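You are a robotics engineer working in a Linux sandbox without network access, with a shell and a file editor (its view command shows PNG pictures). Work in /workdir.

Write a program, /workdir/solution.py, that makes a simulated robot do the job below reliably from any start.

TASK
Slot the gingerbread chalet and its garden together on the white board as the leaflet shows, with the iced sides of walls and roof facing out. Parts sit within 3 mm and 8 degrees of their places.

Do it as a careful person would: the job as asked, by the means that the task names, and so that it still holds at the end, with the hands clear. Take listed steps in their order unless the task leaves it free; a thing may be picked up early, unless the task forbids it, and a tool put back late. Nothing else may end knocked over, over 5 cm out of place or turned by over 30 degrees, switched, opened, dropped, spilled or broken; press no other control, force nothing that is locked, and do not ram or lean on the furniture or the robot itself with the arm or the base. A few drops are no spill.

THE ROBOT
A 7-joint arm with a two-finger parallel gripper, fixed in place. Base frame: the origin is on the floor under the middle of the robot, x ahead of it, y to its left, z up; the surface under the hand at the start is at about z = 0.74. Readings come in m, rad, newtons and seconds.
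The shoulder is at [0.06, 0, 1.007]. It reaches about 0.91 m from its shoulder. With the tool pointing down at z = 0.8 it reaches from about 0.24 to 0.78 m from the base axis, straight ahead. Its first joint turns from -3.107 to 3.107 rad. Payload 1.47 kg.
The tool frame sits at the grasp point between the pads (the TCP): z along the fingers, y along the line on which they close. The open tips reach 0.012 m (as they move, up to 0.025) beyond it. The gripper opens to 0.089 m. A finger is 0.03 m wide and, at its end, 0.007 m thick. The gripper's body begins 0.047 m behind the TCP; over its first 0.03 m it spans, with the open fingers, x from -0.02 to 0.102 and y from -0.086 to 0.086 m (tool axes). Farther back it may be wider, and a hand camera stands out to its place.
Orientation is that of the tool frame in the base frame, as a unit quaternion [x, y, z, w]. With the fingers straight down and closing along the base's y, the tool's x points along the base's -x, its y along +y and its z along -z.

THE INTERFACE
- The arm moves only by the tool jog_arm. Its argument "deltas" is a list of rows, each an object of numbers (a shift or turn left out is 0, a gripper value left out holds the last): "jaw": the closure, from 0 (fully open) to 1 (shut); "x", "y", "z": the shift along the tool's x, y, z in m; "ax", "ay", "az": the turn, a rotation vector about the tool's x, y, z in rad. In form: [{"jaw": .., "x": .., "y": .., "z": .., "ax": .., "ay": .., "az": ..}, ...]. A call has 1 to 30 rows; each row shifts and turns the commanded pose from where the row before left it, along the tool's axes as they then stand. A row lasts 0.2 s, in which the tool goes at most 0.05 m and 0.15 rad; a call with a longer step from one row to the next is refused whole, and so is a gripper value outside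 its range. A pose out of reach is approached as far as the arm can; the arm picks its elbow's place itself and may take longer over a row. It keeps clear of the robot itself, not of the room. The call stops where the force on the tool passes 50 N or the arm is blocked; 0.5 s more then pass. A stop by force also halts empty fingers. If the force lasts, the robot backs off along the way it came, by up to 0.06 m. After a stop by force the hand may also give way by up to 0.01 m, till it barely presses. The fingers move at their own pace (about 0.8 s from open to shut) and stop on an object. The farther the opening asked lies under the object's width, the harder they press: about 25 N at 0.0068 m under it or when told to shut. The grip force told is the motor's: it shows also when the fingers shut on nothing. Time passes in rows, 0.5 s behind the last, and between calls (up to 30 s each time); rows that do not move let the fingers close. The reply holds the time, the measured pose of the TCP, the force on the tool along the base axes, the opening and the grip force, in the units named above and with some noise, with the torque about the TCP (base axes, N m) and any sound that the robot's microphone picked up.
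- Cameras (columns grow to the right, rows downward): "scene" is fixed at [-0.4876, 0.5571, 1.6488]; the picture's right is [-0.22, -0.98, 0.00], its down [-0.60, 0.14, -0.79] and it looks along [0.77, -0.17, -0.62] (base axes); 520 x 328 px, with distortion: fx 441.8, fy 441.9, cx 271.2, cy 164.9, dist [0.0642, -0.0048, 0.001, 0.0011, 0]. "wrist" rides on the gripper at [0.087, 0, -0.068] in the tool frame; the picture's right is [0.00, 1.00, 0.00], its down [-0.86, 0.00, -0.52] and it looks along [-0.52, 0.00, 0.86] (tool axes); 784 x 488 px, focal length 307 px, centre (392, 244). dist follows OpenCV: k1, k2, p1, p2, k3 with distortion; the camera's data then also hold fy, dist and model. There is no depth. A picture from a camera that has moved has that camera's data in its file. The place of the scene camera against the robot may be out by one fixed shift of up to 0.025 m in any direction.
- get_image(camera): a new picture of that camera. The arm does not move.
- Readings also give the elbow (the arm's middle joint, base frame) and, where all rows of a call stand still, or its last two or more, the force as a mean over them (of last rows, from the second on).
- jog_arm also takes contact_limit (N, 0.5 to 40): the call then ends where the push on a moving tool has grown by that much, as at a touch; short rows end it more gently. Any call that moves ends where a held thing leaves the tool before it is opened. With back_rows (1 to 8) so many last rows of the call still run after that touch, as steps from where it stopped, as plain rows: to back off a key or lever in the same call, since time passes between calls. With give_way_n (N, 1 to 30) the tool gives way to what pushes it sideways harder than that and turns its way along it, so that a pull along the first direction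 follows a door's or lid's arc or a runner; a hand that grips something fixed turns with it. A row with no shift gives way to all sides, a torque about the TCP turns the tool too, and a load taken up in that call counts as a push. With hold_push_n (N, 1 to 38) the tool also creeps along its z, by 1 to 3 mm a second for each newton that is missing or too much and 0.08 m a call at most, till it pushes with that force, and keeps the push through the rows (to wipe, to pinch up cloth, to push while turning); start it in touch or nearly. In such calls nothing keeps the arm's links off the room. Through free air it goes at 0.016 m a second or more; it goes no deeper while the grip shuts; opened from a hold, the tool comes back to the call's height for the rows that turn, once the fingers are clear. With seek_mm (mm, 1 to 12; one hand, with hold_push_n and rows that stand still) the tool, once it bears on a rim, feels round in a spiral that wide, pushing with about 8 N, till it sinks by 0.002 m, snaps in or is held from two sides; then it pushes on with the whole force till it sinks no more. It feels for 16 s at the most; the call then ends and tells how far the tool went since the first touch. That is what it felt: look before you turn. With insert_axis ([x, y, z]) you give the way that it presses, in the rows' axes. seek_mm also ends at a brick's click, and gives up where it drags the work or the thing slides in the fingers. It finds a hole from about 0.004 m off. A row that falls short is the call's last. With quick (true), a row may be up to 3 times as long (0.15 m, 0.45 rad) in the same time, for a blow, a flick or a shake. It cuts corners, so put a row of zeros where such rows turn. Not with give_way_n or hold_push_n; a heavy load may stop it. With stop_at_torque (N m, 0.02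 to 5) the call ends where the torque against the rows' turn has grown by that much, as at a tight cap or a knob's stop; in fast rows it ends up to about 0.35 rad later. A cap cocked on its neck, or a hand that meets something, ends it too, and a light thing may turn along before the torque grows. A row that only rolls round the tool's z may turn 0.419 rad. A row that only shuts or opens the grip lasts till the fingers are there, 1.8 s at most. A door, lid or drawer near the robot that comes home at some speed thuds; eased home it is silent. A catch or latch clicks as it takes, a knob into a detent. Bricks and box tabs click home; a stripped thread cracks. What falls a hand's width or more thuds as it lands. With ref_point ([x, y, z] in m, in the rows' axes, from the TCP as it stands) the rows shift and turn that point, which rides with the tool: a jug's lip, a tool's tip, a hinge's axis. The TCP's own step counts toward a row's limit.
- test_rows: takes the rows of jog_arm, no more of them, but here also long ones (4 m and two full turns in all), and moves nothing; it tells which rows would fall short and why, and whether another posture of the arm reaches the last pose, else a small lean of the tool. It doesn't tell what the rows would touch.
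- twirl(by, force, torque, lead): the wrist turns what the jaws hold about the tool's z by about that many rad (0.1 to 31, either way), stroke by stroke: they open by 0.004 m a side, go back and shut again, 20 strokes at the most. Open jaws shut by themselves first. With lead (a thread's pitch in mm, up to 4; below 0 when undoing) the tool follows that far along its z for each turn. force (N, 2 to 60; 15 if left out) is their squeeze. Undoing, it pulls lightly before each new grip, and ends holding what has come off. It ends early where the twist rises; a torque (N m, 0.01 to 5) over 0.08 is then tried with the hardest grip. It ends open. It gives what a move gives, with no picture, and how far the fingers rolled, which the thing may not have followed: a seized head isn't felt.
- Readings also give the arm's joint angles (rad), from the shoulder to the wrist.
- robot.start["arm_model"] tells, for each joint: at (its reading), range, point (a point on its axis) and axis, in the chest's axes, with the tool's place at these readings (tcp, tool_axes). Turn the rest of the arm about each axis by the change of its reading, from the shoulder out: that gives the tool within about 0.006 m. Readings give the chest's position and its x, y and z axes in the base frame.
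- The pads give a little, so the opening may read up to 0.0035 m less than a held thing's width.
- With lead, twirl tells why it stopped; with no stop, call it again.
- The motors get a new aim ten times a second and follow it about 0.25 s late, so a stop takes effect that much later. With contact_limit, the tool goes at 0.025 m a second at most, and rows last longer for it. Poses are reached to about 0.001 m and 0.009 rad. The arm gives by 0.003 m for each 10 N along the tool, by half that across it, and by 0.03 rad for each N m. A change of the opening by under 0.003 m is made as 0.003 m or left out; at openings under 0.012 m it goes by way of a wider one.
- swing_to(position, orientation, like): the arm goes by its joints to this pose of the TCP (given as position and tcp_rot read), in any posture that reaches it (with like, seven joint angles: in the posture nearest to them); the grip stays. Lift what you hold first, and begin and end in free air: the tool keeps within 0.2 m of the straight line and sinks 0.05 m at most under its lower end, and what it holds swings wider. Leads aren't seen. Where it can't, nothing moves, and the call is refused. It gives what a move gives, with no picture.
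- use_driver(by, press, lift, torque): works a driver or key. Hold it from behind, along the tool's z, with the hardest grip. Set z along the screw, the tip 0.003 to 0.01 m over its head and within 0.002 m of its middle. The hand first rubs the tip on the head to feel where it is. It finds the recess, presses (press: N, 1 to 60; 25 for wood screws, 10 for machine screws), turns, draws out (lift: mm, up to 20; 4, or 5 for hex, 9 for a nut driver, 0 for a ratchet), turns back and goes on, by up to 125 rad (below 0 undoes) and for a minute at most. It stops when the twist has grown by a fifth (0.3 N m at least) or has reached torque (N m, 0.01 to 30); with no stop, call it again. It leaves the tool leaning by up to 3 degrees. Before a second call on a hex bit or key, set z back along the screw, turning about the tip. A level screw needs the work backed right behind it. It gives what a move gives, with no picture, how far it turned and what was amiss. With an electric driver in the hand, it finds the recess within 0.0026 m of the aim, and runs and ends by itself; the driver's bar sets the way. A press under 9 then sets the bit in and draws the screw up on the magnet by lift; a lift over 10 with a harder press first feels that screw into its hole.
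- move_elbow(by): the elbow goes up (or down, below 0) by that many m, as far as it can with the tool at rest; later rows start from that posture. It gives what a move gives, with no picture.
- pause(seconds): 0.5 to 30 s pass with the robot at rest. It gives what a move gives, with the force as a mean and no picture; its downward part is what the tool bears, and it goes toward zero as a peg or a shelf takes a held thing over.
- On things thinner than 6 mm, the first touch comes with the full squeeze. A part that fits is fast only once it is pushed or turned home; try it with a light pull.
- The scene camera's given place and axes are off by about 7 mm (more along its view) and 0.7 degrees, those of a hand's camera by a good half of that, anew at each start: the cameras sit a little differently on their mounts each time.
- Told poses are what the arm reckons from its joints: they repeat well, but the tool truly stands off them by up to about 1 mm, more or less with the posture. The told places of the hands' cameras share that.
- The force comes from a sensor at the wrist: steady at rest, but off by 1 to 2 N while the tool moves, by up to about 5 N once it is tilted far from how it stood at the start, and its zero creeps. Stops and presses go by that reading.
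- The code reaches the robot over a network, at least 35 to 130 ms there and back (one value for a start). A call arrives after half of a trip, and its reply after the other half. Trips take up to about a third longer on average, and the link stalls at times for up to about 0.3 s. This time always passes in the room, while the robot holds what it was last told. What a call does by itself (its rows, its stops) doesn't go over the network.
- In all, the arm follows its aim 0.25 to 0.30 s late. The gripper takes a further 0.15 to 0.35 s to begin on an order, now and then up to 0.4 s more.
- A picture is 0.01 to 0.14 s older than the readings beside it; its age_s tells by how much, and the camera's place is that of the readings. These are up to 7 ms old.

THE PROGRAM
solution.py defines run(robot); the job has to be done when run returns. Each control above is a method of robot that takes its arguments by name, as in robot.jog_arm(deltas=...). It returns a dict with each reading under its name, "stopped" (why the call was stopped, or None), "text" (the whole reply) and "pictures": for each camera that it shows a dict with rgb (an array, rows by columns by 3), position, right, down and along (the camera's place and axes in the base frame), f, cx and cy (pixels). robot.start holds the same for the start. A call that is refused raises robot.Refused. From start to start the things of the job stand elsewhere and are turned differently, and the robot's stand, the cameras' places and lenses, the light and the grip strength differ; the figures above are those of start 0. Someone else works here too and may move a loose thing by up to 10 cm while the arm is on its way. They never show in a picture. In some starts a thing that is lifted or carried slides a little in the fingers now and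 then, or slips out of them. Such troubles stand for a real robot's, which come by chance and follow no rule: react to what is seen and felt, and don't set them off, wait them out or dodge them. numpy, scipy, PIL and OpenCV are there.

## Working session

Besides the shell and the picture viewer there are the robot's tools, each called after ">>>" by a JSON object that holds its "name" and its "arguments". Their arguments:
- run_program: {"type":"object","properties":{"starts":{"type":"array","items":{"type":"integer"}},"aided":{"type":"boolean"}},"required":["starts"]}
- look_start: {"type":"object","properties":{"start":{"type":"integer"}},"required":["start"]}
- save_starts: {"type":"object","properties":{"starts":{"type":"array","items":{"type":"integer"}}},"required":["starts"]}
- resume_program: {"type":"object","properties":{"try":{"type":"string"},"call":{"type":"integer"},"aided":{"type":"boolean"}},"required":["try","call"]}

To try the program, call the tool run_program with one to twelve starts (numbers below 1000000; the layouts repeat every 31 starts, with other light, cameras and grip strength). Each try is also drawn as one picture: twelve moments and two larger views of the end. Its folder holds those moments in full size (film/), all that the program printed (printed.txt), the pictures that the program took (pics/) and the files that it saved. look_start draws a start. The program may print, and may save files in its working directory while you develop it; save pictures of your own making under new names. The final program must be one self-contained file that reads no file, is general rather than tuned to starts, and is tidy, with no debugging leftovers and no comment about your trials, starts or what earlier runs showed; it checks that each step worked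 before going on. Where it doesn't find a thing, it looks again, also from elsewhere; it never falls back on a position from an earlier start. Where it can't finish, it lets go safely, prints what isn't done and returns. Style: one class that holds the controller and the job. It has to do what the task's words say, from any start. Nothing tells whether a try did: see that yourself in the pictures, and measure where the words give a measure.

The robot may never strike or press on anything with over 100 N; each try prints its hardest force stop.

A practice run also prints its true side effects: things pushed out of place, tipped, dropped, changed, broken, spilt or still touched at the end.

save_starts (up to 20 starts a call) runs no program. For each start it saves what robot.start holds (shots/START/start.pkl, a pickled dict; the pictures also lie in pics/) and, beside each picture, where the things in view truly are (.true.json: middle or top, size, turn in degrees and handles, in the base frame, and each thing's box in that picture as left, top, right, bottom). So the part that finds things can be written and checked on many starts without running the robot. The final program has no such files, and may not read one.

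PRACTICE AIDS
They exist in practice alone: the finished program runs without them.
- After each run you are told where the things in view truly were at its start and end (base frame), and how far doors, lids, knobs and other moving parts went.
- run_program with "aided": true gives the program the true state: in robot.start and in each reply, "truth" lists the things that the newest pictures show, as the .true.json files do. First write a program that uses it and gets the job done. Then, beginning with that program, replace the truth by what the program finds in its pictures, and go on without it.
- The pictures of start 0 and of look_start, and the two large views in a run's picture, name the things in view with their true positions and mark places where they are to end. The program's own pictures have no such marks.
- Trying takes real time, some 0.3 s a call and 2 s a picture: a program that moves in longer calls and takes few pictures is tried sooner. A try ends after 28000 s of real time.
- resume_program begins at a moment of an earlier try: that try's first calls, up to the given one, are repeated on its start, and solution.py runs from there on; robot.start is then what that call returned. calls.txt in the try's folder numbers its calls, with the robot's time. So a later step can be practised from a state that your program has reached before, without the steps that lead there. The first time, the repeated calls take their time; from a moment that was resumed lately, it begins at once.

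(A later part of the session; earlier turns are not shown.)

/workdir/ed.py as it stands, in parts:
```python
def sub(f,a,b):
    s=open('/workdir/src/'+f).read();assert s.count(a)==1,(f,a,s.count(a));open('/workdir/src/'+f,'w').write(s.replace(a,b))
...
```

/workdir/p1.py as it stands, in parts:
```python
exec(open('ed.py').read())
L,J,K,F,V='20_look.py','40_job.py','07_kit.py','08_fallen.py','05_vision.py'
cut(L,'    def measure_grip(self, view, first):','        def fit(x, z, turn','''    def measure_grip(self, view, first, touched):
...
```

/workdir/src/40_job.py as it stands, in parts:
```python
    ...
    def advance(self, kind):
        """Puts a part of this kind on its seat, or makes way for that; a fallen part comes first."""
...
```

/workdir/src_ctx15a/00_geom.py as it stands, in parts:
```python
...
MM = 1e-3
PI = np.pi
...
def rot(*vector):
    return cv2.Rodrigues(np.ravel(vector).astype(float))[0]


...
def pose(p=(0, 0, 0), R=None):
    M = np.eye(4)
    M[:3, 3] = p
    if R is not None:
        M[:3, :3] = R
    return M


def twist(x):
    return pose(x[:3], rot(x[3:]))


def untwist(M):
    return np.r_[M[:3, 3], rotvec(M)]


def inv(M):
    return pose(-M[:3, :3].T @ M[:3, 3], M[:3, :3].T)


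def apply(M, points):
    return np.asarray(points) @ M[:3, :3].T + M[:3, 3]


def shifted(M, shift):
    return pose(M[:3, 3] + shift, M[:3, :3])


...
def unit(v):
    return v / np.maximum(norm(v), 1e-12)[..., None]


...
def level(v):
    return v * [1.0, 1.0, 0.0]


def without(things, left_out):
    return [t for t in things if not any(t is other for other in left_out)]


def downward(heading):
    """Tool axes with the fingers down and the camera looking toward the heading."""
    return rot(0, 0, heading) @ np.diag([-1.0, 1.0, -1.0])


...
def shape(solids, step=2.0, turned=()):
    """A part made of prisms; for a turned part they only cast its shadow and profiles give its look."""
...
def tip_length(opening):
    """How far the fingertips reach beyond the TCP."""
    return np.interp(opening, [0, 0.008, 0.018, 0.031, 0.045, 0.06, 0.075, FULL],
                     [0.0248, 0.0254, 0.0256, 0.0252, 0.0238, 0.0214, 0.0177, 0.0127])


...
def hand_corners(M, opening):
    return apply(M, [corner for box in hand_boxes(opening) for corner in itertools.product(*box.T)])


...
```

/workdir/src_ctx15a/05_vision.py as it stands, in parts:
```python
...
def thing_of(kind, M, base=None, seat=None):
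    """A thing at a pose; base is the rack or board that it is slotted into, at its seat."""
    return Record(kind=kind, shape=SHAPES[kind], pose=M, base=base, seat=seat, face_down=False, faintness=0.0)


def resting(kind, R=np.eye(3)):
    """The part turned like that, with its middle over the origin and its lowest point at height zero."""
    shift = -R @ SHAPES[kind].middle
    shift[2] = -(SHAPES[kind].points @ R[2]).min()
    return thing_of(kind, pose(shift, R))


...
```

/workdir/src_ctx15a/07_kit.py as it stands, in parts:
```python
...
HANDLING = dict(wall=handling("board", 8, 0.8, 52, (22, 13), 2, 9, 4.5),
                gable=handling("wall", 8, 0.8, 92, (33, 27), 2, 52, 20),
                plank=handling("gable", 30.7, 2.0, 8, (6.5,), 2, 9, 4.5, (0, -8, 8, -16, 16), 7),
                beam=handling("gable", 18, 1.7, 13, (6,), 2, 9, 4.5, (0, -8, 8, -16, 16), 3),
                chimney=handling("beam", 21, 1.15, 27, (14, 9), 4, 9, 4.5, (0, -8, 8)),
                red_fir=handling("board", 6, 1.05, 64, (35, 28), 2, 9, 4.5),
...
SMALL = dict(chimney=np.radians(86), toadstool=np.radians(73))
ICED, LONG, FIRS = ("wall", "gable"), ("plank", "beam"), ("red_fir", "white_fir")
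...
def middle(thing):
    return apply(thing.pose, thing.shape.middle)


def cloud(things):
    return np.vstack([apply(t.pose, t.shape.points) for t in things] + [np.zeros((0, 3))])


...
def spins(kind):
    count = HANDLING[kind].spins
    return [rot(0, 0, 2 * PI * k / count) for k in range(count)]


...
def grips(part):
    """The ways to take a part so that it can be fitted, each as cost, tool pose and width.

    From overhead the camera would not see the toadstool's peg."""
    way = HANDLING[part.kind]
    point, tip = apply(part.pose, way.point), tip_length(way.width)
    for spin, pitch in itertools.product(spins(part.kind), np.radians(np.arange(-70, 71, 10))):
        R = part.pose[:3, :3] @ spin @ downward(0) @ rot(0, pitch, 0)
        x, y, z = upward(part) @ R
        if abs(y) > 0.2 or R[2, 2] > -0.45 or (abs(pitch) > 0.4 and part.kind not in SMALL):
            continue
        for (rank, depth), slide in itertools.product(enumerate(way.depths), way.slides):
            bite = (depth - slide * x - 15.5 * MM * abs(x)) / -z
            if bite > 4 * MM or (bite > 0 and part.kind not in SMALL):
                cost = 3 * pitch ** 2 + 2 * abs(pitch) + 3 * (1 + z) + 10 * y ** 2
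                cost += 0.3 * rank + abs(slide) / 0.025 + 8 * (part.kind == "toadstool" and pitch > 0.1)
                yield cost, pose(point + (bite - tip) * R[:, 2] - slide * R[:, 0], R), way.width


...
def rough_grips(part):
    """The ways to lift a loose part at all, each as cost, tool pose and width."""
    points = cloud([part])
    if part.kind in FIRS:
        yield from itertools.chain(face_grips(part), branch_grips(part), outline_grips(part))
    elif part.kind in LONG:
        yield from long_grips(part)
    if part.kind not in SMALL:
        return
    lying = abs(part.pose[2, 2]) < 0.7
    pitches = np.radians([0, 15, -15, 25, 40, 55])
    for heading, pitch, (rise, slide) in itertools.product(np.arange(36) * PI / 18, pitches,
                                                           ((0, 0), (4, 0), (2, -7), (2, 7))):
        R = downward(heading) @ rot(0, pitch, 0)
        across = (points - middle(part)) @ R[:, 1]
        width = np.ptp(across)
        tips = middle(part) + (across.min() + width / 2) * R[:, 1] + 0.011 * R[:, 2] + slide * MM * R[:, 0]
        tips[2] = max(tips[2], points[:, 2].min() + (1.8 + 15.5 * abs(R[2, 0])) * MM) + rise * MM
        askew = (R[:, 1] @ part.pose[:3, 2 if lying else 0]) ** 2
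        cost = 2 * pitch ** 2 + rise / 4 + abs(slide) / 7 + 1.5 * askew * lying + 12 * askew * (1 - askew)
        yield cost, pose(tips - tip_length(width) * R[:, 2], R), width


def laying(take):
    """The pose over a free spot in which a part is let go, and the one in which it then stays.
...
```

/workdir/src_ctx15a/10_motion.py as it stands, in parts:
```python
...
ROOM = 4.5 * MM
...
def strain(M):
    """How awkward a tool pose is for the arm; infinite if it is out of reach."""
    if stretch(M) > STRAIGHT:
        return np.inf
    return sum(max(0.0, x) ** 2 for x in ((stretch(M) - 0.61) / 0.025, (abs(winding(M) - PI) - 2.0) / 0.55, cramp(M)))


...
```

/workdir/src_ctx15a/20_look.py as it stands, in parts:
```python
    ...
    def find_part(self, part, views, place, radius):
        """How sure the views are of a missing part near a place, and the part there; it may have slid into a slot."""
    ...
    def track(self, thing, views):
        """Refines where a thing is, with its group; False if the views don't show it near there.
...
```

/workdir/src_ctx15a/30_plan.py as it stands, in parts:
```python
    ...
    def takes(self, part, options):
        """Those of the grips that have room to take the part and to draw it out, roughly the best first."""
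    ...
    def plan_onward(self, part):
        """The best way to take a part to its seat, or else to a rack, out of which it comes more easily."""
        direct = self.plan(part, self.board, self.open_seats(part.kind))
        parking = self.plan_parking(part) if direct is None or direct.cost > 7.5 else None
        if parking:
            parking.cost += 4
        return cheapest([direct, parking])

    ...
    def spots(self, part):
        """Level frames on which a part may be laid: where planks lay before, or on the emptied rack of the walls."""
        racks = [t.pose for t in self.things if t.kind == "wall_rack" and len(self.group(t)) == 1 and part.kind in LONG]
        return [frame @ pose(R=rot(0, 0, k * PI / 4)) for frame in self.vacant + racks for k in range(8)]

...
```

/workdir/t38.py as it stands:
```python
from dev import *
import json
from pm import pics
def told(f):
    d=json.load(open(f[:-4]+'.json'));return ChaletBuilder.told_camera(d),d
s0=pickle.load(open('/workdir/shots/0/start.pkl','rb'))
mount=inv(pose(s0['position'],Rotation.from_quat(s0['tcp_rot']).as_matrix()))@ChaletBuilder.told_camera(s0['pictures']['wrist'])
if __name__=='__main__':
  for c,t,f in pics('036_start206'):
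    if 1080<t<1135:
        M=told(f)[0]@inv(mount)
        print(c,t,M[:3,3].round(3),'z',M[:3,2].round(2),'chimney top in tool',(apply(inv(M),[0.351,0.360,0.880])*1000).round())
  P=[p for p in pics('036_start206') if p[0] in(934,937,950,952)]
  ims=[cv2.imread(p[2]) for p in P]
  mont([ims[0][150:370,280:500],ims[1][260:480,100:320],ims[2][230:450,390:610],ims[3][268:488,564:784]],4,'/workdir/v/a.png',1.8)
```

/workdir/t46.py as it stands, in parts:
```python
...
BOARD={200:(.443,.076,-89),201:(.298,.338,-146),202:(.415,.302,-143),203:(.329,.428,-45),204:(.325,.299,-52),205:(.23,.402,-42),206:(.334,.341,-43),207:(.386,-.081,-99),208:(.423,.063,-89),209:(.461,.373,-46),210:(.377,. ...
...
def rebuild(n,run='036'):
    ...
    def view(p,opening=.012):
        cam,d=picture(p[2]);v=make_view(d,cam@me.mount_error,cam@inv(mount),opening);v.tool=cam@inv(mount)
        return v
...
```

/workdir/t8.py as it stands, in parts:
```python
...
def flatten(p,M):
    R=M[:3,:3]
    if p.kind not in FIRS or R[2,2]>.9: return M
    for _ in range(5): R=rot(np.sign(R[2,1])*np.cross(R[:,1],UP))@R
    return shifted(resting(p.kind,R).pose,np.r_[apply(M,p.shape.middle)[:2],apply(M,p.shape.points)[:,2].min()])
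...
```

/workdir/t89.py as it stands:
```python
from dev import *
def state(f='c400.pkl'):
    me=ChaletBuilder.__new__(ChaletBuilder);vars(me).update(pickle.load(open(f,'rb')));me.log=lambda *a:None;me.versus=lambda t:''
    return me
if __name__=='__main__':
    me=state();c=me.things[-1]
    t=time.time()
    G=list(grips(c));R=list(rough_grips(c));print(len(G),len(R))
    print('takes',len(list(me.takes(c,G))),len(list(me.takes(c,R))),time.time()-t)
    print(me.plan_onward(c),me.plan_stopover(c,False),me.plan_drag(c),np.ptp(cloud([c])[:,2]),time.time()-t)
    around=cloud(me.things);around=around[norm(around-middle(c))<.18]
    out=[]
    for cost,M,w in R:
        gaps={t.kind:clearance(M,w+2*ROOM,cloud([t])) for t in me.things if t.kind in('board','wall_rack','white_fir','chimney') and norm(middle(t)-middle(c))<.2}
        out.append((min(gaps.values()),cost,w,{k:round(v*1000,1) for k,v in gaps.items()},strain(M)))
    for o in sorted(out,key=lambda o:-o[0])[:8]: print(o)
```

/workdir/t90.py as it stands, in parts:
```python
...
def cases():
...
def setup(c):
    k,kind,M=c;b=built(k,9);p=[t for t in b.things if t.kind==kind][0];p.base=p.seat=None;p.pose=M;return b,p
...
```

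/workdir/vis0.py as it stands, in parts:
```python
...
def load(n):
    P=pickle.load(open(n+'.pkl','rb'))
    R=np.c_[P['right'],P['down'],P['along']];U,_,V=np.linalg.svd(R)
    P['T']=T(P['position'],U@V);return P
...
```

```bash
cd /workdir && sleep 120; cat o1.txt o2.txt | sort -n
```

```text
0 L28 ch [-146.  -42.    0.] up-0.26 | STOP:ch 2.3+0.8/w26/p40 laid105 hand40 STOP:ch 0.0+0.0/w23 laid105 hand0 STOP:ch 0.0+0.0/w23 laid105 hand0 STOP:ch 0.0+0.0/w23 laid105 hand0 LOOP [49s]
1 L28 ch [-138.  -98.   -0.] up-0.18 | STOP:ch 4.4+1.7/w41/p40 laid100 hand40 STOP:ch 0.0+0.0/w26 laid100 hand0 STOP:ch 0.0+0.0/w26 laid100 hand0 STOP:ch 0.0+0.0/w26 laid100 hand0 LOOP [44s]
2 L28 ch [-65. 111.  -7.] up0.06 | STOP:ch 6.7+0.0/w38/p40 laid87 hand40 PARK:ch 9.3/p37 ch 0.0  [11s]
3 L28 ch [ 86. 112.  -7.] up0.06 | STOP:ch 7.6+0.0/w39/p40 laid87 hand40 PARK:ch 8.1/p57 ch 0.0  [9s]
4 L28 ch [  53. -119.   -7.] up0.06 | PARK:ch 8.7/p57 ch 0.0  [0s]
5 L28 ch [ 38. 116.  -7.] up0.06 | STOP:ch 3.2+0.1/w39/p15 laid87 hand15 PARK:ch 7.9/p57 ch 0.0  [9s]
6 L28 ch [ -46. -150.   -7.] up0.06 | STOP:ch 1.5+0.0/w25/p15 laid87 hand15 PARK:ch 7.9/p57 ch 0.0  [5s]
7 L28 ch [-168.   -5.   22.] up-0.93 | STOP:ch 0.0+0.0/w28 laid125 hand57 STOP:ch 0.1+0.0/w25/p15 laid177 hand42 STOP:ch 0.1+0.0/w21/p15 laid125 hand72 STOP:ch 0.1+0.0/w21/p15 laid177 hand42 LOOP [28s]
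8 L28 to [ 28. 190.  16.] up0.30 | STOP:to 0.2+0.4/w25/p15 laid72 hand15 to 4.1/p62  [13s]
9 L28 to [ 109. -116.   -6.] up0.30 | STOP:to 6.4+0.0/w38/p15 laid72 hand15 to 4.2/p62  [14s]
10 L28 to [   2. -151.   -6.] up0.31 | PARK:to 9.3/p22 to 2.6/p10  [13s]
11 L28 to [-53. 113.  -6.] up0.31 | STOP:to 8.1+0.1/w37/p40 laid72 hand40 to 4.2/p52  [16s]
12 L0 ch [-156.   46.   -7.] up0.06 | STOP:ch 0.1+0.0/w21 laid87 hand0 PARK:ch 7.8/p57 ch 0.0  [5s]
13 L0 ch [-183.   12.   -3.] up0.08 | STOP:ch 0.3+0.0/w29/p15 laid85 hand15 STOP:ch 0.0+0.0/w29 laid85 hand0 STOP:ch 0.0+0.0/w29 laid85 hand0 STOP:ch 0.0+0.0/w29 laid85 hand0 LOOP [29s]
14 L0 ch [ -9. 130.  14.] up-0.00 | STOP:ch 1.5+0.0/w21 laid90 hand0 PARK:ch 8.0/p60 ch 0.0  [6s]
15 L0 ch [86. 76.  9.] up0.06 | STOP:ch 2.5+0.3/w21/p40/slant laid87 hand40 PARK:ch 7.8/p57 ch 0.0  [4s]
16 L0 ch [123. -19.   9.] up0.06 | STOP:ch 0.2+0.6/w21/p15 laid87 hand15 PARK:ch 8.8/p47 ch 0.0  [5s]
17 L0 ch [  56. -133.   -1.] up0.61 | STOP:ch 0.1+0.1/w29/p15 laid52 hand15 STOP:ch 0.0+0.0/w29 laid52 hand0 STOP:ch 0.0+0.0/w29 laid52 hand0 STOP:ch 0.0+0.0/w29 laid52 hand0 LOOP [33s]
18 L0 ch [-108.   -2.    9.] up0.06 | PARK:ch 9.2/p57 ch 0.0  [0s]
19 L0 ch [-130. -108.    1.] up0.73 | PARK:ch 8.2/p15 ch 0.0  [1s]
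20 L0 to [-87. 192.  -6.] up0.30 | STOP:to 3.7+0.2/w25/p15 laid72 hand15 to 5.9/p62  [18s]
21 L0 to [-149.  -27.   -6.] up0.31 | STOP:to 3.1+0.6/w25/p40 laid72 hand40 to 6.2/p62  [10s]
22 L0 to [91. -2. 10.] up0.30 | PARK:to 11.7/p43/slant to 3.8/p10  [70s]
23 L0 to [ 88. 120.  -6.] up0.30 | STOP:to 5.8+0.3/w36 laid72 hand0 to 5.9/p62  [19s]
24 L2 ch [154. -34.  -7.] up0.06 | STOP:ch 1.7+0.0/w22 laid87 handnan PARK:ch 8.3/p57 ch 0.0  [6s]
25 L2 ch [143.  16.   0.] up0.66 | STOP:ch 3.4+0.1/w30 laid48 hand0 STOP:ch 0.0+0.0/w28 laid48 hand0 STOP:ch 0.0+0.0/w28 laid48 hand0 STOP:ch 0.0+0.0/w28 laid48 hand0 LOOP [51s]
26 L2 ch [-70. 126.  -7.] up0.06 | STOP:ch 3.7+0.0/w39/p15 laid87 hand15 PARK:ch 8.5/p57 ch 0.0  [7s]
27 L2 ch [ 100. -125.   -7.] up0.06 | PARK:ch 8.3/p57 ch 0.0  [0s]
28 L2 ch [-166.  -14.   -7.] up0.06 | PARK:ch 8.3/p57 ch 0.0  [0s]
29 L2 ch [ 80. -28.  19.] up-1.00 | FAIL [6s]
30 L2 ch [ -34. -137.   -7.] up0.06 | STOP:ch 0.3+0.0/w23 laid87 hand0 PARK:ch 8.3/p57 ch 0.0  [5s]
31 L2 ch [-21. 150.   1.] up0.79 | ch 1.7/p37  [0s]
32 L2 to [147. -19.  -6.] up0.31 | STOP:to 4.0+0.0/w38 laid72 hand0 to 2.6/p52  [11s]
33 L2 to [-28. 151.  -6.] up0.30 | STOP:to 4.4+1.9/w38 laid72 handnan to 2.4/p62  [12s]
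34 L2 to [ -28. -125.   -6.] up0.30 | to 2.6/p52  [0s]
35 L2 to [-109.   63.   10.] up0.30 | STOP:to 2.9+0.0/w25/p15 laid72 hand15 to 2.6/p52  [8s]
36 L5 ch [-157.  -45.   -7.] up0.06 | STOP:ch 0.1+0.0/w21 laid87 hand0 PARK:ch 7.9/p57 ch 0.0  [5s]
37 L5 ch [147.  21.  -2.] up0.56 | STOP:ch 4.8+0.0/w40/p40 laid56 hand40 STOP:ch 0.0+0.0/w25 laid56 hand0 STOP:ch 0.0+0.0/w25 laid56 hand0 STOP:ch 0.0+0.0/w25 laid56 hand0 LOOP [39s]
38 L5 ch [ 75. 119.  -7.] up0.06 | STOP:ch 5.3+0.0/w36/p15 laid87 hand15 PARK:ch 7.9/p57 ch 0.0  [7s]
39 L5 ch [-83.  77.  19.] up-1.00 | STOP:ch 2.8+0.0/w26/p15 laid123 hand42 STOP:ch 0.1+0.0/w26/p15 laid179 hand42 STOP:ch 0.2+0.0/w21/p15 laid122 hand42 STOP:ch 0.2+0.0/w24 laid173 hand57 LOOP [33s]
40 L5 ch [71. 31. 19.] up-1.00 | FAIL [2s]
41 L5 ch [ 91. -99.  19.] up-1.00 | STOP:ch 0.3+0.0/w24 laid122 hand57 STOP:ch 0.3+0.0/w26/p15 laid173 hand72 STOP:ch 0.0+0.0/w23 laid124 hand57 STOP:ch 0.4+0.0/w23 laid171 hand57 LOOP [23s]
42 L5 ch [-36. 136.  -7.] up0.06 | STOP:ch 3.4+0.4/w39/p15 laid87 hand15 PARK:ch 7.9/p57 ch 0.0  [11s]
43 L5 ch [-13. 121.  -7.] up0.06 | STOP:ch 2.3+0.3/w40/p15 laid87 hand15 PARK:ch 8.0/p57 ch 0.0  [9s]
44 L5 to [ 53. -53.  10.] up0.30 | DRAG:to 60/l40 STOP:to 2.6+0.7/w25 laid72 handnan to 5.0/p52  [75s]
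45 L5 to [-128.  149.   11.] up-0.58 | FAIL [2s]
46 L5 to [-118. -112.   -6.] up0.30 | STOP:to 2.5+0.0/w38 laid72 hand0 STOP:to 0.0+0.0/w25 laid72 hand0 STOP:to 0.0+0.0/w25 laid72 hand0 STOP:to 0.0+0.0/w25 laid72 hand0 LOOP [50s]
47 L5 to [118. -15.  10.] up0.30 | STOP:to 1.3+0.7/w25/p40 laid72 hand40 STOP:to 0.0+0.0/w25 laid72 handnan STOP:to 0.0+0.0/w25 laid72 handnan STOP:to 0.0+0.0/w25 laid72 handnan LOOP [47s]
48 L10 ch [-147.    1.   -1.] up-0.28 | STOP:ch 2.9+0.5/w31/p40 laid106 hand40 PARK:ch 10.3/p56 ch 0.0  [5s]
49 L10 ch [-171.  -17.   15.] up0.05 | STOP:ch 0.2+0.6/w21/p15 laid87 hand15 PARK:ch 7.9/p57 ch 0.0  [5s]
50 L10 ch [-79. 113.  -1.] up0.57 | FAIL [5s]
51 L10 ch [ 38. 112.   6.] up0.46 | FAIL [5s]
52 L10 ch [85. 26.  9.] up0.06 | PARK:ch 9.4/p47/slant ch 0.0  [0s]
53 L10 ch [158. 116.  -7.] up0.06 | STOP:ch 2.0+0.6/w40 laid87 handnan PARK:ch 7.8/p57 ch 0.0  [4s]
54 L10 ch [-73. 148.  15.] up0.06 | STOP:ch 0.5+0.5/w23/p15 laid87 hand15 PARK:ch 7.8/p57 ch 0.0  [5s]
55 L10 ch [150.  97.  -7.] up0.06 | STOP:ch 3.8+0.6/w40 laid87 hand0 PARK:ch 7.8/p57 ch 0.0  [5s]
56 L10 to [ 88. 178.   3.] up0.96 | PARK:to 8.5/p17 to 3.9/p10  [14s]
57 L10 to [102.  62.  10.] up0.30 | PARK:to 7.7/p52 to 3.9/p10  [13s]
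58 L10 to [112. 101.   9.] up0.22 | STOP:to 2.2+0.6/w25/p15 laid77 hand15 PARK:to 9.4/p28 to 3.9/p10  [39s]
59 L10 to [-28. 159.  16.] up0.31 | PARK:to 9.9/p42 to 3.9/p10  [12s]
60 L11 ch [ 32. 116.  -1.] up0.63 | STOP:ch 2.0+0.1/w25/p15 laid51 hand15 ch 1.2/p41  [11s]
61 L11 ch [ 16. 160.  14.] up-0.00 | STOP:ch 1.5+0.0/w21 laid90 handnan PARK:ch 8.3/p60 ch 0.0  [5s]
62 L11 ch [-73.   4.   9.] up0.06 | STOP:ch 4.0+0.7/w39/p40/slant laid87 hand40 PARK:ch 8.2/p57 ch 0.0  [5s]
63 L11 ch [ 20. 184.  15.] up0.06 | STOP:ch 0.8+0.5/w21/p15 laid87 hand15 PARK:ch 8.1/p57 ch 0.0  [4s]
64 L11 ch [-76.  11.   9.] up0.06 | STOP:ch 6.1+0.0/w35/p40/slant laid87 hand40 PARK:ch 8.1/p57 ch 0.0  [5s]
65 L11 ch [ -3. 192.  15.] up0.06 | STOP:ch 0.6+0.3/w21/p15 laid87 hand15 PARK:ch 8.1/p57 ch 0.0  [4s]
66 L11 ch [  35. -150.   -7.] up0.06 | STOP:ch 1.4+0.0/w22 laid87 handnan PARK:ch 8.1/p57 ch 0.0  [5s]
67 L11 ch [ -15. -111.    1.] up0.71 | STOP:ch 6.3+1.7/w30/p15 laid45 hand15 STOP:ch 0.0+0.0/w35 laid45 hand0 STOP:ch 0.0+0.0/w35 laid45 hand0 STOP:ch 0.0+0.0/w35 laid45 hand0 LOOP [43s]
68 L11 to [-136.   82.    2.] up0.84 | to 4.6/p23  [1s]
69 L11 to [-87.  63.  10.] up0.31 | PARK:to 7.8/p62/slant to 3.8/p10  [12s]
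70 L11 to [-140.   35.    3.] up0.95 | to 5.2/p18  [1s]
71 L11 to [-27. 158.  16.] up0.31 | PARK:to 8.5/p42 to 3.8/p10  [14s]
72 L19 ch [ 33. 169.  21.] up0.60 | STOP:ch 0.1+0.0/w29 laid53 hand0 STOP:ch 0.0+0.0/w29 laid53 hand0 STOP:ch 0.0+0.0/w29 laid53 hand0 STOP:ch 0.0+0.0/w29 laid53 hand0 LOOP [39s]
74 L19 ch [-109.   32.    9.] up0.06 | STOP:ch 1.9+0.0/w23/p15 laid87 hand15 PARK:ch 8.3/p57 ch 0.0  [5s]
76 L19 ch [-46. -64.   9.] up0.06 | STOP:ch 52.7+2.0/w25/p40 laid87 hand40 PARK:ch 8.3/p57 ch 0.0  [12s]
78 L19 ch [93. 76.  9.] up0.06 | STOP:ch 0.5+0.7/w24/p15 laid87 hand15 PARK:ch 8.3/p57 ch 0.0  [4s]
80 L19 to [-14. 183.  12.] up-0.14 | STOP:to 2.0+1.7/w25/p15 laid98 hand15 PARK:to 10.8/p58 to 1.8/p10  [21s]
82 L19 to [-113.   31.   10.] up0.30 | to 4.4/p52  [0s]
84 L23 ch [141. -23.  -7.] up0.06 | STOP:ch 4.0+0.0/w38/p40 laid87 hand40 PARK:ch 8.3/p57 ch 0.0  [7s]
86 L23 ch [ 72. 116.  -7.] up0.06 | FAIL [8s]
88 L23 ch [ -36. -141.   -7.] up0.06 | STOP:ch 1.6+0.0/w38 laid87 hand0 PARK:ch 8.3/p57 ch 0.0  [4s]
90 L23 ch [89. -6.  9.] up0.06 | STOP:ch 3.0+1.3/w30/p40/slant laid87 hand40 PARK:ch 8.3/p57 ch 0.0  [7s]
92 L23 to [  87. -108.    2.] up0.84 | STOP:to 43.7+2.1/w25/p40 laid33 hand40 to 4.2/p23  [30s]
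```

```bash
cd /workdir && export OMP_NUM_THREADS=1 OPENBLAS_NUM_THREADS=1; sleep 60; cat o1.txt o2.txt | sort -n > falls_before.txt; tail -22 falls_before.txt | grep -v "ch 0.0  \[" | cut -c1-150; python3 - <<'EOF'
from ed import *
sub('t8.py',"""    if p.kind not in FIRS or R[2,2]>.9: return M
""","""    if p.kind in SMALL:
        z=unit(level(R[:,2]));k=np.random.default_rng(1).integers(HANDLING[p.kind].spins)
        R=rot(0,0,np.arctan2(z[1],z[0]))@rot(0,SMALL[p.kind],0)@spins(p.kind)[k]
        return shifted(resting(p.kind,R).pose,np.r_[apply(M,p.shape.middle)[:2],apply(M,p.shape.points)[:,2].min()])
    if p.kind not in FIRS or R[2,2]>.9: return M
""")
EOF
cat ed.py; cat > t91.py <<'EOF'
exec(open('/workdir/t90.py').read().split("\nif __name__")[0])
C=cases()
b,p=setup(C[46]);b.advance(p.kind);print(b.line)
print('R',p.pose[2,:3],len(list(grips(p))),len(list(b.takes(p,grips(p)))))
M0=p.pose
for sp in b.spots(p)[:16]:
    p.pose=sp@resting(p.kind,M0[:3,:3]).pose
    G=list(grips(p));o=b.plan_onward(p);print(sp[:2,3],len(G),len(list(b.takes(p,G))),o and round(o.cost,1))
for tilt in np.arange(68,78,.5):
    p.pose=resting(p.kind,rot(0,np.radians(tilt),0)).pose;print(tilt,len(list(grips(p))),end='; ')
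print()
for s in np.arange(0,15,1.):
    p.pose=resting(p.kind,rot(0,np.radians(72.3),0)@rot(0,0,np.radians(s))).pose;print(s,len(list(grips(p))),end='; ')
EOF
python3 t91.py
```

```text
72 L19 ch [ 33. 169.  21.] up0.60 | STOP:ch 0.1+0.0/w29 laid53 hand0 STOP:ch 0.0+0.0/w29 laid53 hand0 STOP:ch 0.0+0.0/w29 laid53 hand0 STOP:ch 0.0+0.0
73 L19 ch [ -28. -109.    5.] up-0.50 | STOP:ch 14.8+1.9/w33/p25 laid120 hand25 STOP:ch 0.0+0.0/w27 laid120 hand0 STOP:ch 0.0+0.0/w27 laid120 hand0 ST
80 L19 to [-14. 183.  12.] up-0.14 | STOP:to 2.0+1.7/w25/p15 laid98 hand15 PARK:to 10.8/p58 to 1.8/p10  [21s]
81 L19 to [-187.   47.   16.] up0.30 | PARK:to 9.0/p42 to 1.8/p10  [9s]
82 L19 to [-113.   31.   10.] up0.30 | to 4.4/p52  [0s]
83 L19 to [116.  82.  10.] up0.30 | STOP:to 0.2+0.2/w25/p15 laid72 hand15 to 3.4/p62  [11s]
86 L23 ch [ 72. 116.  -7.] up0.06 | FAIL [8s]
92 L23 to [  87. -108.    2.] up0.84 | STOP:to 43.7+2.1/w25/p40 laid33 hand40 to 4.2/p23  [30s]
94 L23 to [ 20. -47.  10.] up0.31 | STOP:to 38.1+0.5/w38/p40/slant laid72 hand40 PARK:to 8.9/p22 to 3.9/p10  [25s]
def sub(f,a,b):
    s=open('/workdir/src/'+f).read();assert s.count(a)==1,(f,a,s.count(a));open('/workdir/src/'+f,'w').write(s.replace(a,b))
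def cut(f,a,b,new):
    s=open('/workdir/src/'+f).read();assert s.count(a)==1,(f,a,s.count(a));i=s.index(a);j=s.index(b,i) if b else len(s);open('/workdir/src/'+f,'w').write(s[:i]+new+s[j:])
5: STOP:to 2.5+0.0/w38 laid72 hand0 
R [ 0.94 -0.13  0.3 ] 48 0
[0.4  0.08] 48 0 None
[0.4  0.08] 48 0 None
[0.4  0.08] 48 0 None
[0.4  0.08] 48 0 None
[0.4  0.08] 48 0 None
[0.4  0.08] 48 0 None
[0.4  0.08] 48 0 None
[0.4  0.08] 48 0 None
[0.5  0.17] 48 0 None
[0.5  0.17] 48 0 None
[0.5  0.17] 48 0 None
[0.5  0.17] 48 0 None
[0.5  0.17] 48 0 None
[0.5  0.17] 48 0 None
[0.5  0.17] 48 0 None
[0.5  0.17] 48 0 None
68.0 26; 68.5 26; 69.0 24; 69.5 24; 70.0 24; 70.5 24; 71.0 24; 71.5 24; 72.0 24; 72.5 24; 73.0 24; 73.5 22; 74.0 22; 74.5 22; 75.0 22; 75.5 22; 76.0 22; 76.5 22; 77.0 22; 77.5 22; 
0.0 24; 1.0 24; 2.0 24; 3.0 48; 4.0 48; 5.0 48; 6.0 48; 7.0 48; 8.0 48; 9.0 48; 10.0 48; 11.0 48; 12.0 48; 13.0 24; 14.0 24; Traceback (most recent call last):
  File "<stdin>", line 2, in <module>
  File "/workdir/ed.py", line 2, in sub
    s=open('/workdir/src/'+f).read();assert s.count(a)==1,(f,a,s.count(a));open('/workdir/src/'+f,'w').write(s.replace(a,b))
      ~~~~^^^^^^^^^^^^^^^^^^^
FileNotFoundError: [Errno 2] No such file or directory: '/workdir/src/t8.py'
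```

```bash
cd /workdir && export OMP_NUM_THREADS=1 OPENBLAS_NUM_THREADS=1; python3 - <<'EOF'
from ed import *
sub('../t8.py',"""    if p.kind not in FIRS or R[2,2]>.9: return M
""","""    if p.kind in SMALL:
        z=unit(level(R[:,2]));k=np.random.default_rng(1).integers(HANDLING[p.kind].spins)
        R=rot(0,0,np.arctan2(z[1],z[0]))@rot(0,SMALL[p.kind],0)@spins(p.kind)[k]
        return shifted(resting(p.kind,R).pose,np.r_[apply(M,p.shape.middle)[:2],apply(M,p.shape.points)[:,2].min()])
    if p.kind not in FIRS or R[2,2]>.9: return M
""")
EOF
cat > t91.py <<'EOF'
exec(open('/workdir/t90.py').read().split("\nif __name__")[0])
C=cases()
b,p=setup(C[46]);print([v[2,3] for v in b.vacant])
sp=b.spots(p)[0]
for kind in SMALL:
  p=thing_of(kind,np.eye(4))
  for tilt in np.degrees(SMALL[kind])+np.array([-4,-2,0,2,4,6,10]):
    print(kind,round(tilt),end=': ')
    for s in np.arange(0,15,1.5):
        p.pose=sp@resting(p.kind,rot(0,np.radians(tilt),0)@rot(0,0,np.radians(s))).pose
        print('%.1f'%max([-9]+[(hand_corners(M,w+2*ROOM)[:,2].min()-sp[2,3])*1000 for c,M,w in grips(p) if hand_corners(M,w+2*ROOM)[16:,2].min()-sp[2,3]>.004]),end=' ')
    print()
EOF
python3 t91.py; grep -n "def resting" -A8 src/*.py; sed -n 236,242p src/00_geom.py
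```

```text
[np.float64(0.74), np.float64(0.74), np.float64(0.74), np.float64(0.74), np.float64(0.7395)]
chimney 82: 3.8 3.4 3.0 2.7 2.3 1.9 1.5 1.1 -9.0 -9.0 
chimney 84: 2.9 2.5 2.1 1.8 1.4 1.0 0.6 0.2 -9.0 -9.0 
chimney 86: 2.0 1.6 1.2 0.8 0.5 0.1 -0.3 -0.7 -9.0 -9.0 
chimney 88: 1.6 1.2 0.9 0.6 0.2 -0.1 -0.5 -0.8 -9.0 -9.0 
chimney 90: 1.5 1.2 0.9 0.5 0.2 -0.2 -0.5 -0.9 -9.0 -9.0 
chimney 92: 1.5 1.2 0.9 0.5 0.2 -0.2 -0.5 -0.9 -9.0 -9.0 
chimney 96: 1.6 1.2 0.9 0.5 0.2 -0.2 -0.5 -0.9 -9.0 -9.0 
toadstool 69: 4.1 3.5 2.9 2.3 1.7 1.1 1.7 2.3 2.9 3.5 
toadstool 71: 3.5 2.9 2.3 1.7 1.1 0.5 1.1 1.7 2.3 2.9 
toadstool 73: 3.0 2.4 1.8 1.2 0.6 0.0 0.7 1.3 1.9 2.5 
toadstool 75: 3.0 2.4 1.8 1.2 0.6 -0.1 0.6 1.2 1.8 2.4 
toadstool 77: 2.9 2.3 1.7 1.1 0.5 -0.2 0.5 1.1 1.7 2.4 
toadstool 79: 2.8 2.2 1.6 1.0 0.4 -0.3 0.4 1.0 1.6 2.3 
toadstool 83: 2.6 2.0 1.4 0.7 0.1 -0.5 0.1 0.8 1.4 2.0 
src/05_vision.py:307:def resting(kind, R=np.eye(3)):
src/05_vision.py-308-    """The part turned like that, with its middle over the origin and its lowest point at height zero."""
src/05_vision.py-309-    shift = -R @ SHAPES[kind].middle
src/05_vision.py-310-    shift[2] = -(SHAPES[kind].points @ R[2]).min()
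src/05_vision.py-311-    return thing_of(kind, pose(shift, R))
src/05_vision.py-312-
src/05_vision.py-313-
src/05_vision.py-314-def detect(layout, views, centre, radius, others, keep, loose_height=1.5 * MM):
src/05_vision.py-315-    """Where the things of the layout, which keep together, may stand: (merit, frame), the best first."""
    chimney=shape([prism(rect(0, 0, 17.7, 17.7), 0, 24.7, GINGER), prism(rect(0, 0, 20.5, 20.5), 24.7, 28.1, WHITE),
                   prism(rect(0, 0, 7.7, 7.7), -9, 0, GINGER)], step=1.2),
    toadstool=shape([prism(octagon(0, 0, 6.6), -8, 0, WHITE), prism(octagon(0, 0, 11), 0.5, 17, WHITE),
                     prism(octagon(0, 0, 22), 16.8, 21, RED), prism(octagon(0, 0, 15), 21, 26, RED)],
                    turned=[(STEM, WHITE), (CAP, RED)]),
    wall_rack=shape([prism(rounded(140, 180, 6), -22, 0, WOOD,
                           holes=[rect(0, y, w, 8.5) for y, w in ((-67.5, 50.5), (-22.5, 50.5), (22.5, 120.5),
```

```bash
cd /workdir && export OMP_NUM_THREADS=1 OPENBLAS_NUM_THREADS=1; diff -rq src src_ctx15a; python3 - <<'EOF'
from ed import *
sub('07_kit.py',"""    From overhead the camera would not see the toadstool's peg.\"\"\"
    way = HANDLING[part.kind]
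""","""    From overhead the camera would not see the toadstool's peg.  The hand rolls to meet a leaning chimney's faces.\"\"\"
    way, most_roll = HANDLING[part.kind], 0.65 if part.kind == "chimney" else 0.2
""")
sub('07_kit.py',"if abs(y) > 0.2 or R[2, 2] > -0.45","if abs(y) > most_roll or R[2, 2] > -0.45")
sub('07_kit.py',"""    pitches = np.radians([0, 15, -15, 25, 40, 55])
    for heading, pitch, (rise, slide) in itertools.product(np.arange(36) * PI / 18, pitches,
                                                           ((0, 0), (4, 0), (2, -7), (2, 7))):
""","""    pitches, holds = np.radians([0, 15, -15, 25, 40, 55]), ((0, 0), (4, 0), (2, -7), (2, 7), (8, 0), (6, -11), (6, 11))
    for heading, pitch, (rise, slide) in itertools.product(np.arange(36) * PI / 18, pitches, holds):
""")
sub('07_kit.py',"""        yield cost, pose(tips - tip_length(width) * R[:, 2], R), width


def laying""","""        if rise < 5 or tips[2] < middle(part)[2] - MM:
            yield cost + 4 * (rise > 5), pose(tips - tip_length(width) * R[:, 2], R), width


def laying""")
EOF
cat > t92.py <<'EOF'
exec(open('/workdir/t90.py').read().split("\nif __name__")[0])
rng=np.random.default_rng(0)
for k in range(6):
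    d=pickle.load(open('c400.pkl','rb'));b=dry(d['things'],400);b.vacant=d['vacant'];b.table=d['table'];p=b.things[-1]
    p.pose=p.pose@twist(rng.normal(0,1,6)*np.r_[[.0007]*3,[.03]*3]*(k>0));t0=time.time()
    try:
        for _ in range(4):
            if p.base is not b.board: b.advance(p.kind)
    except Trouble: b.line+='FAIL'
    print(b.line,round(time.time()-t0))
EOF
(python3 t92.py > o1.txt 2>&1 & python3 t90.py '[0,1,7,13,17,25,29,37,39,40,41,45,46,47,50,51,67,72,73,86]' > o2.txt 2>&1; wait); cat o1.txt o2.txt
```

```text
400: STOP:ch 2.6+2.0/w30/p40 laid47 hand40 PARK:ch 8.0/p56 ch 0.0  16
400: STOP:ch 5.4+1.9/w30/p40 laid45 hand40 PARK:ch 8.1/p56 ch 0.0  15
400: STOP:ch 2.6+2.0/w30/p40 laid46 hand40 PARK:ch 8.0/p56 ch 0.0  15
400: STOP:ch 2.5+1.9/w29/p40 laid48 hand40 PARK:ch 8.0/p56 ch 0.0  15
400: STOP:ch 2.7+2.2/w30/p40 laid46 hand40 PARK:ch 8.1/p56 ch 0.0  15
400: STOP:ch 2.6+1.6/w30/p40 laid48 hand40 PARK:ch 8.0/p56 ch 0.0  13
0 L28 ch [-146.  -42.    0.] up-0.26 | STOP:ch 2.3+0.8/w26/p40 laid105 hand40 PARK:ch 9.5/p36 ch 0.0  [14s]
1 L28 ch [-138.  -98.   -0.] up-0.18 | STOP:ch 4.4+1.7/w41/p40 laid100 hand40 PARK:ch 9.3/p36 ch 0.0  [14s]
7 L28 ch [-168.   -5.   22.] up-0.93 | STOP:ch 0.0+0.0/w28 laid125 hand57 STOP:ch 0.0+0.0/w21 laid86 hand0 PARK:ch 7.9/p56 ch 0.0  [16s]
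13 L0 ch [-183.   12.   -3.] up0.08 | STOP:ch 0.3+0.0/w29/p15 laid85 hand15 STOP:ch 0.0+0.0/w21 laid86 hand0 PARK:ch 7.8/p56 ch 0.0  [20s]
17 L0 ch [  56. -133.   -1.] up0.61 | ch 5.6/p46/slant  [0s]
25 L2 ch [143.  16.   0.] up0.66 | STOP:ch 3.4+0.1/w30 laid48 hand0 PARK:ch 8.2/p56 ch 0.0  [9s]
29 L2 ch [ 80. -28.  19.] up-1.00 | FAIL [9s]
37 L5 ch [147.  21.  -2.] up0.56 | PARK:ch 10.7/p13 ch 0.0  [0s]
39 L5 ch [-83.  77.  19.] up-1.00 | STOP:ch 2.8+0.0/w26/p15 laid123 hand42 PARK:ch 8.7/p56 ch 0.0  [14s]
40 L5 ch [71. 31. 19.] up-1.00 | FAIL [3s]
41 L5 ch [ 91. -99.  19.] up-1.00 | STOP:ch 0.3+0.0/w24 laid122 hand57 PARK:ch 9.8/p36 ch 0.0  [7s]
45 L5 to [-128.  149.   11.] up-0.58 | STOP:to 6.2+0.4/w25 laid176 hand57 to 5.5/p63  [10s]
46 L5 to [-118. -112.   -6.] up0.30 | STOP:to 2.5+0.0/w38 laid72 hand0 to 5.5/p63  [14s]
47 L5 to [118. -15.  10.] up0.30 | STOP:to 1.3+0.7/w25/p40 laid72 hand40 to 4.3/p63  [16s]
50 L10 ch [-79. 113.  -1.] up0.57 | FAIL [8s]
51 L10 ch [ 38. 112.   6.] up0.46 | FAIL [12s]
67 L11 ch [ -15. -111.    1.] up0.71 | STOP:ch 6.3+1.7/w30/p15 laid45 hand15 PARK:ch 9.3/p36 ch 0.0  [19s]
72 L19 ch [ 33. 169.  21.] up0.60 | ch 4.6/p53/slant  [0s]
<string>:36: RuntimeWarning: invalid value encountered in arccos
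73 L19 ch [ -28. -109.    5.] up-0.50 | STOP:ch 8.2+0.4/w30 laid120 handnan PARK:ch 8.3/p56 ch 0.0  [23s]
86 L23 ch [ 72. 116.  -7.] up0.06 | FAIL [10s]
```

```bash
cd /workdir && export OMP_NUM_THREADS=1 OPENBLAS_NUM_THREADS=1; sed -n 1128,1166p runs/058_start400/calls.txt | cut -c1-110; cat > t93.py <<'EOF'
from t46 import *
from t89 import state
BOARD[400]=(.426,.068,-94)
m0=rebuild(400,'058');me=state();c=me.things[-1];rack=me.things[1]
def room():
    T=list(me.takes(c,rough_grips(c)));return [(round(t.cost,1),round(t.crowding,1)) for t in T],len(list(me.takes(c,grips(c))))
print(rack.kind,room())
for k in (1,3,6):
    V=[m0.view(p) for p in m0.P[len(m0.P)-4*k:][:4]]
    a=rack.pose.copy();b=me.board.pose.copy();print(me.track(rack,V),untwist(inv(a)@rack.pose)*1000,me.track(me.board,V),untwist(inv(b)@me.board.pose)*1000)
    me.things=without(me.things,[c]);a=c.pose
    sc,th=me.find_part(c,V,np.array([.399,.221,me.table]),.15);c.pose=th[0].pose;me.things.append(c);print(sc,middle(c)*1000,c.pose[2,:3],c.base and c.base.kind)
    print(room(),flush=True)
EOF
python3 t93.py
```

```text
1128 1472.5 s get_image
1129 1476.8 s jog_arm
1130 1477.0 s get_image
1131 1480.9 s jog_arm
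1132 1481.0 s get_image
1133 1483.3 s jog_arm
1134 1483.4 s get_image
1135 1488.2 s jog_arm
1136 1488.3 s get_image
1137 1499.7 s pause
1138 1500.6 s jog_arm
1139 1501.4 s jog_arm
1140 1507.5 s jog_arm
1141 1507.6 s get_image
1142 1511.3 s jog_arm
1143 1511.4 s get_image
1144 1513.7 s jog_arm
1145 1513.8 s get_image
1146 1518.6 s jog_arm
1147 1518.7 s get_image
1148 1546.3 s pause
1149 1547.1 s jog_arm
1150 1548.0 s jog_arm
1151 1554.0 s jog_arm
1152 1554.2 s get_image
1153 1558.0 s jog_arm
1154 1558.1 s get_image
1155 1560.5 s jog_arm
1156 1560.6 s get_image
1157 1565.3 s jog_arm
1158 1565.5 s get_image
1159 1595.6 s pause
1160 1596.5 s jog_arm
1161 1597.3 s jog_arm
1162 1603.4 s jog_arm
1163 1603.5 s get_image
1164 1607.4 s jog_arm
1165 1607.5 s get_image
1166 1609.8 s jog_arm
wall_rack ([(np.float64(2.6), np.float64(2.0)), (np.float64(6.3), np.float64(1.4)), (np.float64(6.3), np.float64(1.4))], 0)
True [ 0.13  0.18  0.56 -2.25  1.38 -1.99] True [ 0.13 -0.42 -0.09 -3.99 -0.88  0.12]
1.2829371660217432 [398.75 220.88 756.05] [-0.6   0.43  0.67] None
([(np.float64(2.6), np.float64(2.0)), (np.float64(6.3), np.float64(1.4)), (np.float64(6.3), np.float64(1.4))], 0)
True [0.24 0.05 0.44 1.93 0.25 0.09] True [-0.09  0.1   0.18 -0.94  0.84  0.26]
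1.3263888888888888 [398.92 220.82 756.43] [-0.42 -0.6   0.68] None
([(np.float64(2.6), np.float64(2.1)), (np.float64(6.3), np.float64(1.6)), (np.float64(6.3), np.float64(1.6))], 0)
True [-0.19 -0.05  0.05 -1.02  1.23 -0.12] True [ 0.01 -0.09 -0.24  0.86  0.93 -0.36]
1.3217592592592593 [398.82 220.88 756.25] [-0.59  0.42  0.69] None
([(np.float64(2.6), np.float64(2.1)), (np.float64(6.3), np.float64(1.7)), (np.float64(6.3), np.float64(1.7))], 0)
```

```bash
cd /workdir && export OMP_NUM_THREADS=1 OPENBLAS_NUM_THREADS=1; cat > t94.py <<'EOF'
exec(open('/workdir/t90.py').read().split("\nif __name__")[0])
C=cases();rng=np.random.default_rng(0)
for i in eval(sys.argv[1]):
    if i==400:
        d=pickle.load(open('c400.pkl','rb'));b=dry(d['things'],400);b.vacant=d['vacant'];b.table=d['table'];p=b.things[-1]
    else: b,p=setup(C[i])
    pts=cloud([p]);mid=middle(p);O=[];info={}
    for k in range(9000):
        h,pi_,ro,deep,sl=rng.uniform(0,2*PI),np.radians(rng.uniform(-40,70)),np.radians(rng.choice([0,rng.uniform(-35,35)])),rng.uniform(1,11),rng.uniform(-12,12)
        R=downward(h)@rot(ro,0,0)@rot(0,pi_,0);ac=(pts-mid)@R[:,1];w=np.ptp(ac)
        tips=mid+(ac.min()+w/2)*R[:,1]+deep*MM*R[:,2]+sl*MM*R[:,0];M=pose(tips-tip_length(w)*R[:,2],R)
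        O.append((0,M,w));info[round(w,9),round(M[0,3],6)]=(np.degrees(pi_),np.degrees(ro),deep,sl,w*1000)
    T=list(b.takes(p,O));print(i,len(T),'of',sum(strain(o[1])<np.inf for o in O))
    for t in sorted(T,key=lambda t:t.cost+t.crowding)[:6]:
        print('   cost %.1f crowd %.1f'%(t.cost,t.crowding),'pitch,roll,deep,slide,w',np.round(info[round(t.width,9),round((p.pose@inv(t.grip))[0,3],6)]),flush=True)
EOF
(python3 t94.py '[400,29,40]' > o1.txt 2>&1 & python3 t94.py '[50,51,86]' > o2.txt 2>&1; wait); cat o1.txt o2.txt
```

```text
400 46 of 9000
   cost 0.0 crowd 0.0 pitch,roll,deep,slide,w [-2. 30.  2. -2. 30.]
   cost 0.0 crowd 0.0 pitch,roll,deep,slide,w [-27.   0.   5. -10.  32.]
   cost 0.0 crowd 0.0 pitch,roll,deep,slide,w [-26.   0.   2. -10.  32.]
   cost 0.0 crowd 0.0 pitch,roll,deep,slide,w [-18.   0.   3.  -9.  33.]
   cost 0.0 crowd 0.0 pitch,roll,deep,slide,w [-18.   0.   3.  -9.  33.]
   cost 0.0 crowd 0.0 pitch,roll,deep,slide,w [18.  0.  1.  5. 29.]
29 0 of 8147
40 115 of 8912
   cost 0.0 crowd 0.0 pitch,roll,deep,slide,w [37.  0.  2. -6. 25.]
   cost 0.0 crowd 0.0 pitch,roll,deep,slide,w [28.  0.  6. -5. 27.]
   cost 0.0 crowd 0.0 pitch,roll,deep,slide,w [37.  0.  3. -3. 27.]
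   cost 0.0 crowd 0.0 pitch,roll,deep,slide,w [58.  0.  4.  0. 26.]
   cost 0.0 crowd 0.0 pitch,roll,deep,slide,w [55.  0.  1. -1. 28.]
   cost 0.0 crowd 0.0 pitch,roll,deep,slide,w [44.  0.  4.  1. 27.]
50 11 of 7898
   cost 0.4 crowd 0.7 pitch,roll,deep,slide,w [-29.   0.   4. -11.  37.]
   cost 0.2 crowd 1.0 pitch,roll,deep,slide,w [-20.   0.   1.  -5.  37.]
   cost 0.3 crowd 1.0 pitch,roll,deep,slide,w [-22.   2.   2. -11.  35.]
   cost 0.2 crowd 1.2 pitch,roll,deep,slide,w [-21.  -0.   1.  -4.  40.]
   cost 0.3 crowd 1.2 pitch,roll,deep,slide,w [-28.   0.   5. -10.  37.]
   cost 0.4 crowd 1.3 pitch,roll,deep,slide,w [-27.   0.   1. -10.  35.]
51 5 of 7846
   cost 0.4 crowd 0.0 pitch,roll,deep,slide,w [-28.   0.   1. -11.  40.]
   cost 0.7 crowd 0.3 pitch,roll,deep,slide,w [-29.   0.   4. -10.  41.]
   cost 0.3 crowd 0.7 pitch,roll,deep,slide,w [-25. -12.   2. -10.  37.]
   cost 1.0 crowd 0.0 pitch,roll,deep,slide,w [-31.   0.   4.  -9.  40.]
   cost 1.2 crowd 1.7 pitch,roll,deep,slide,w [-31.   0.   5.  -9.  41.]
86 0 of 5729
```

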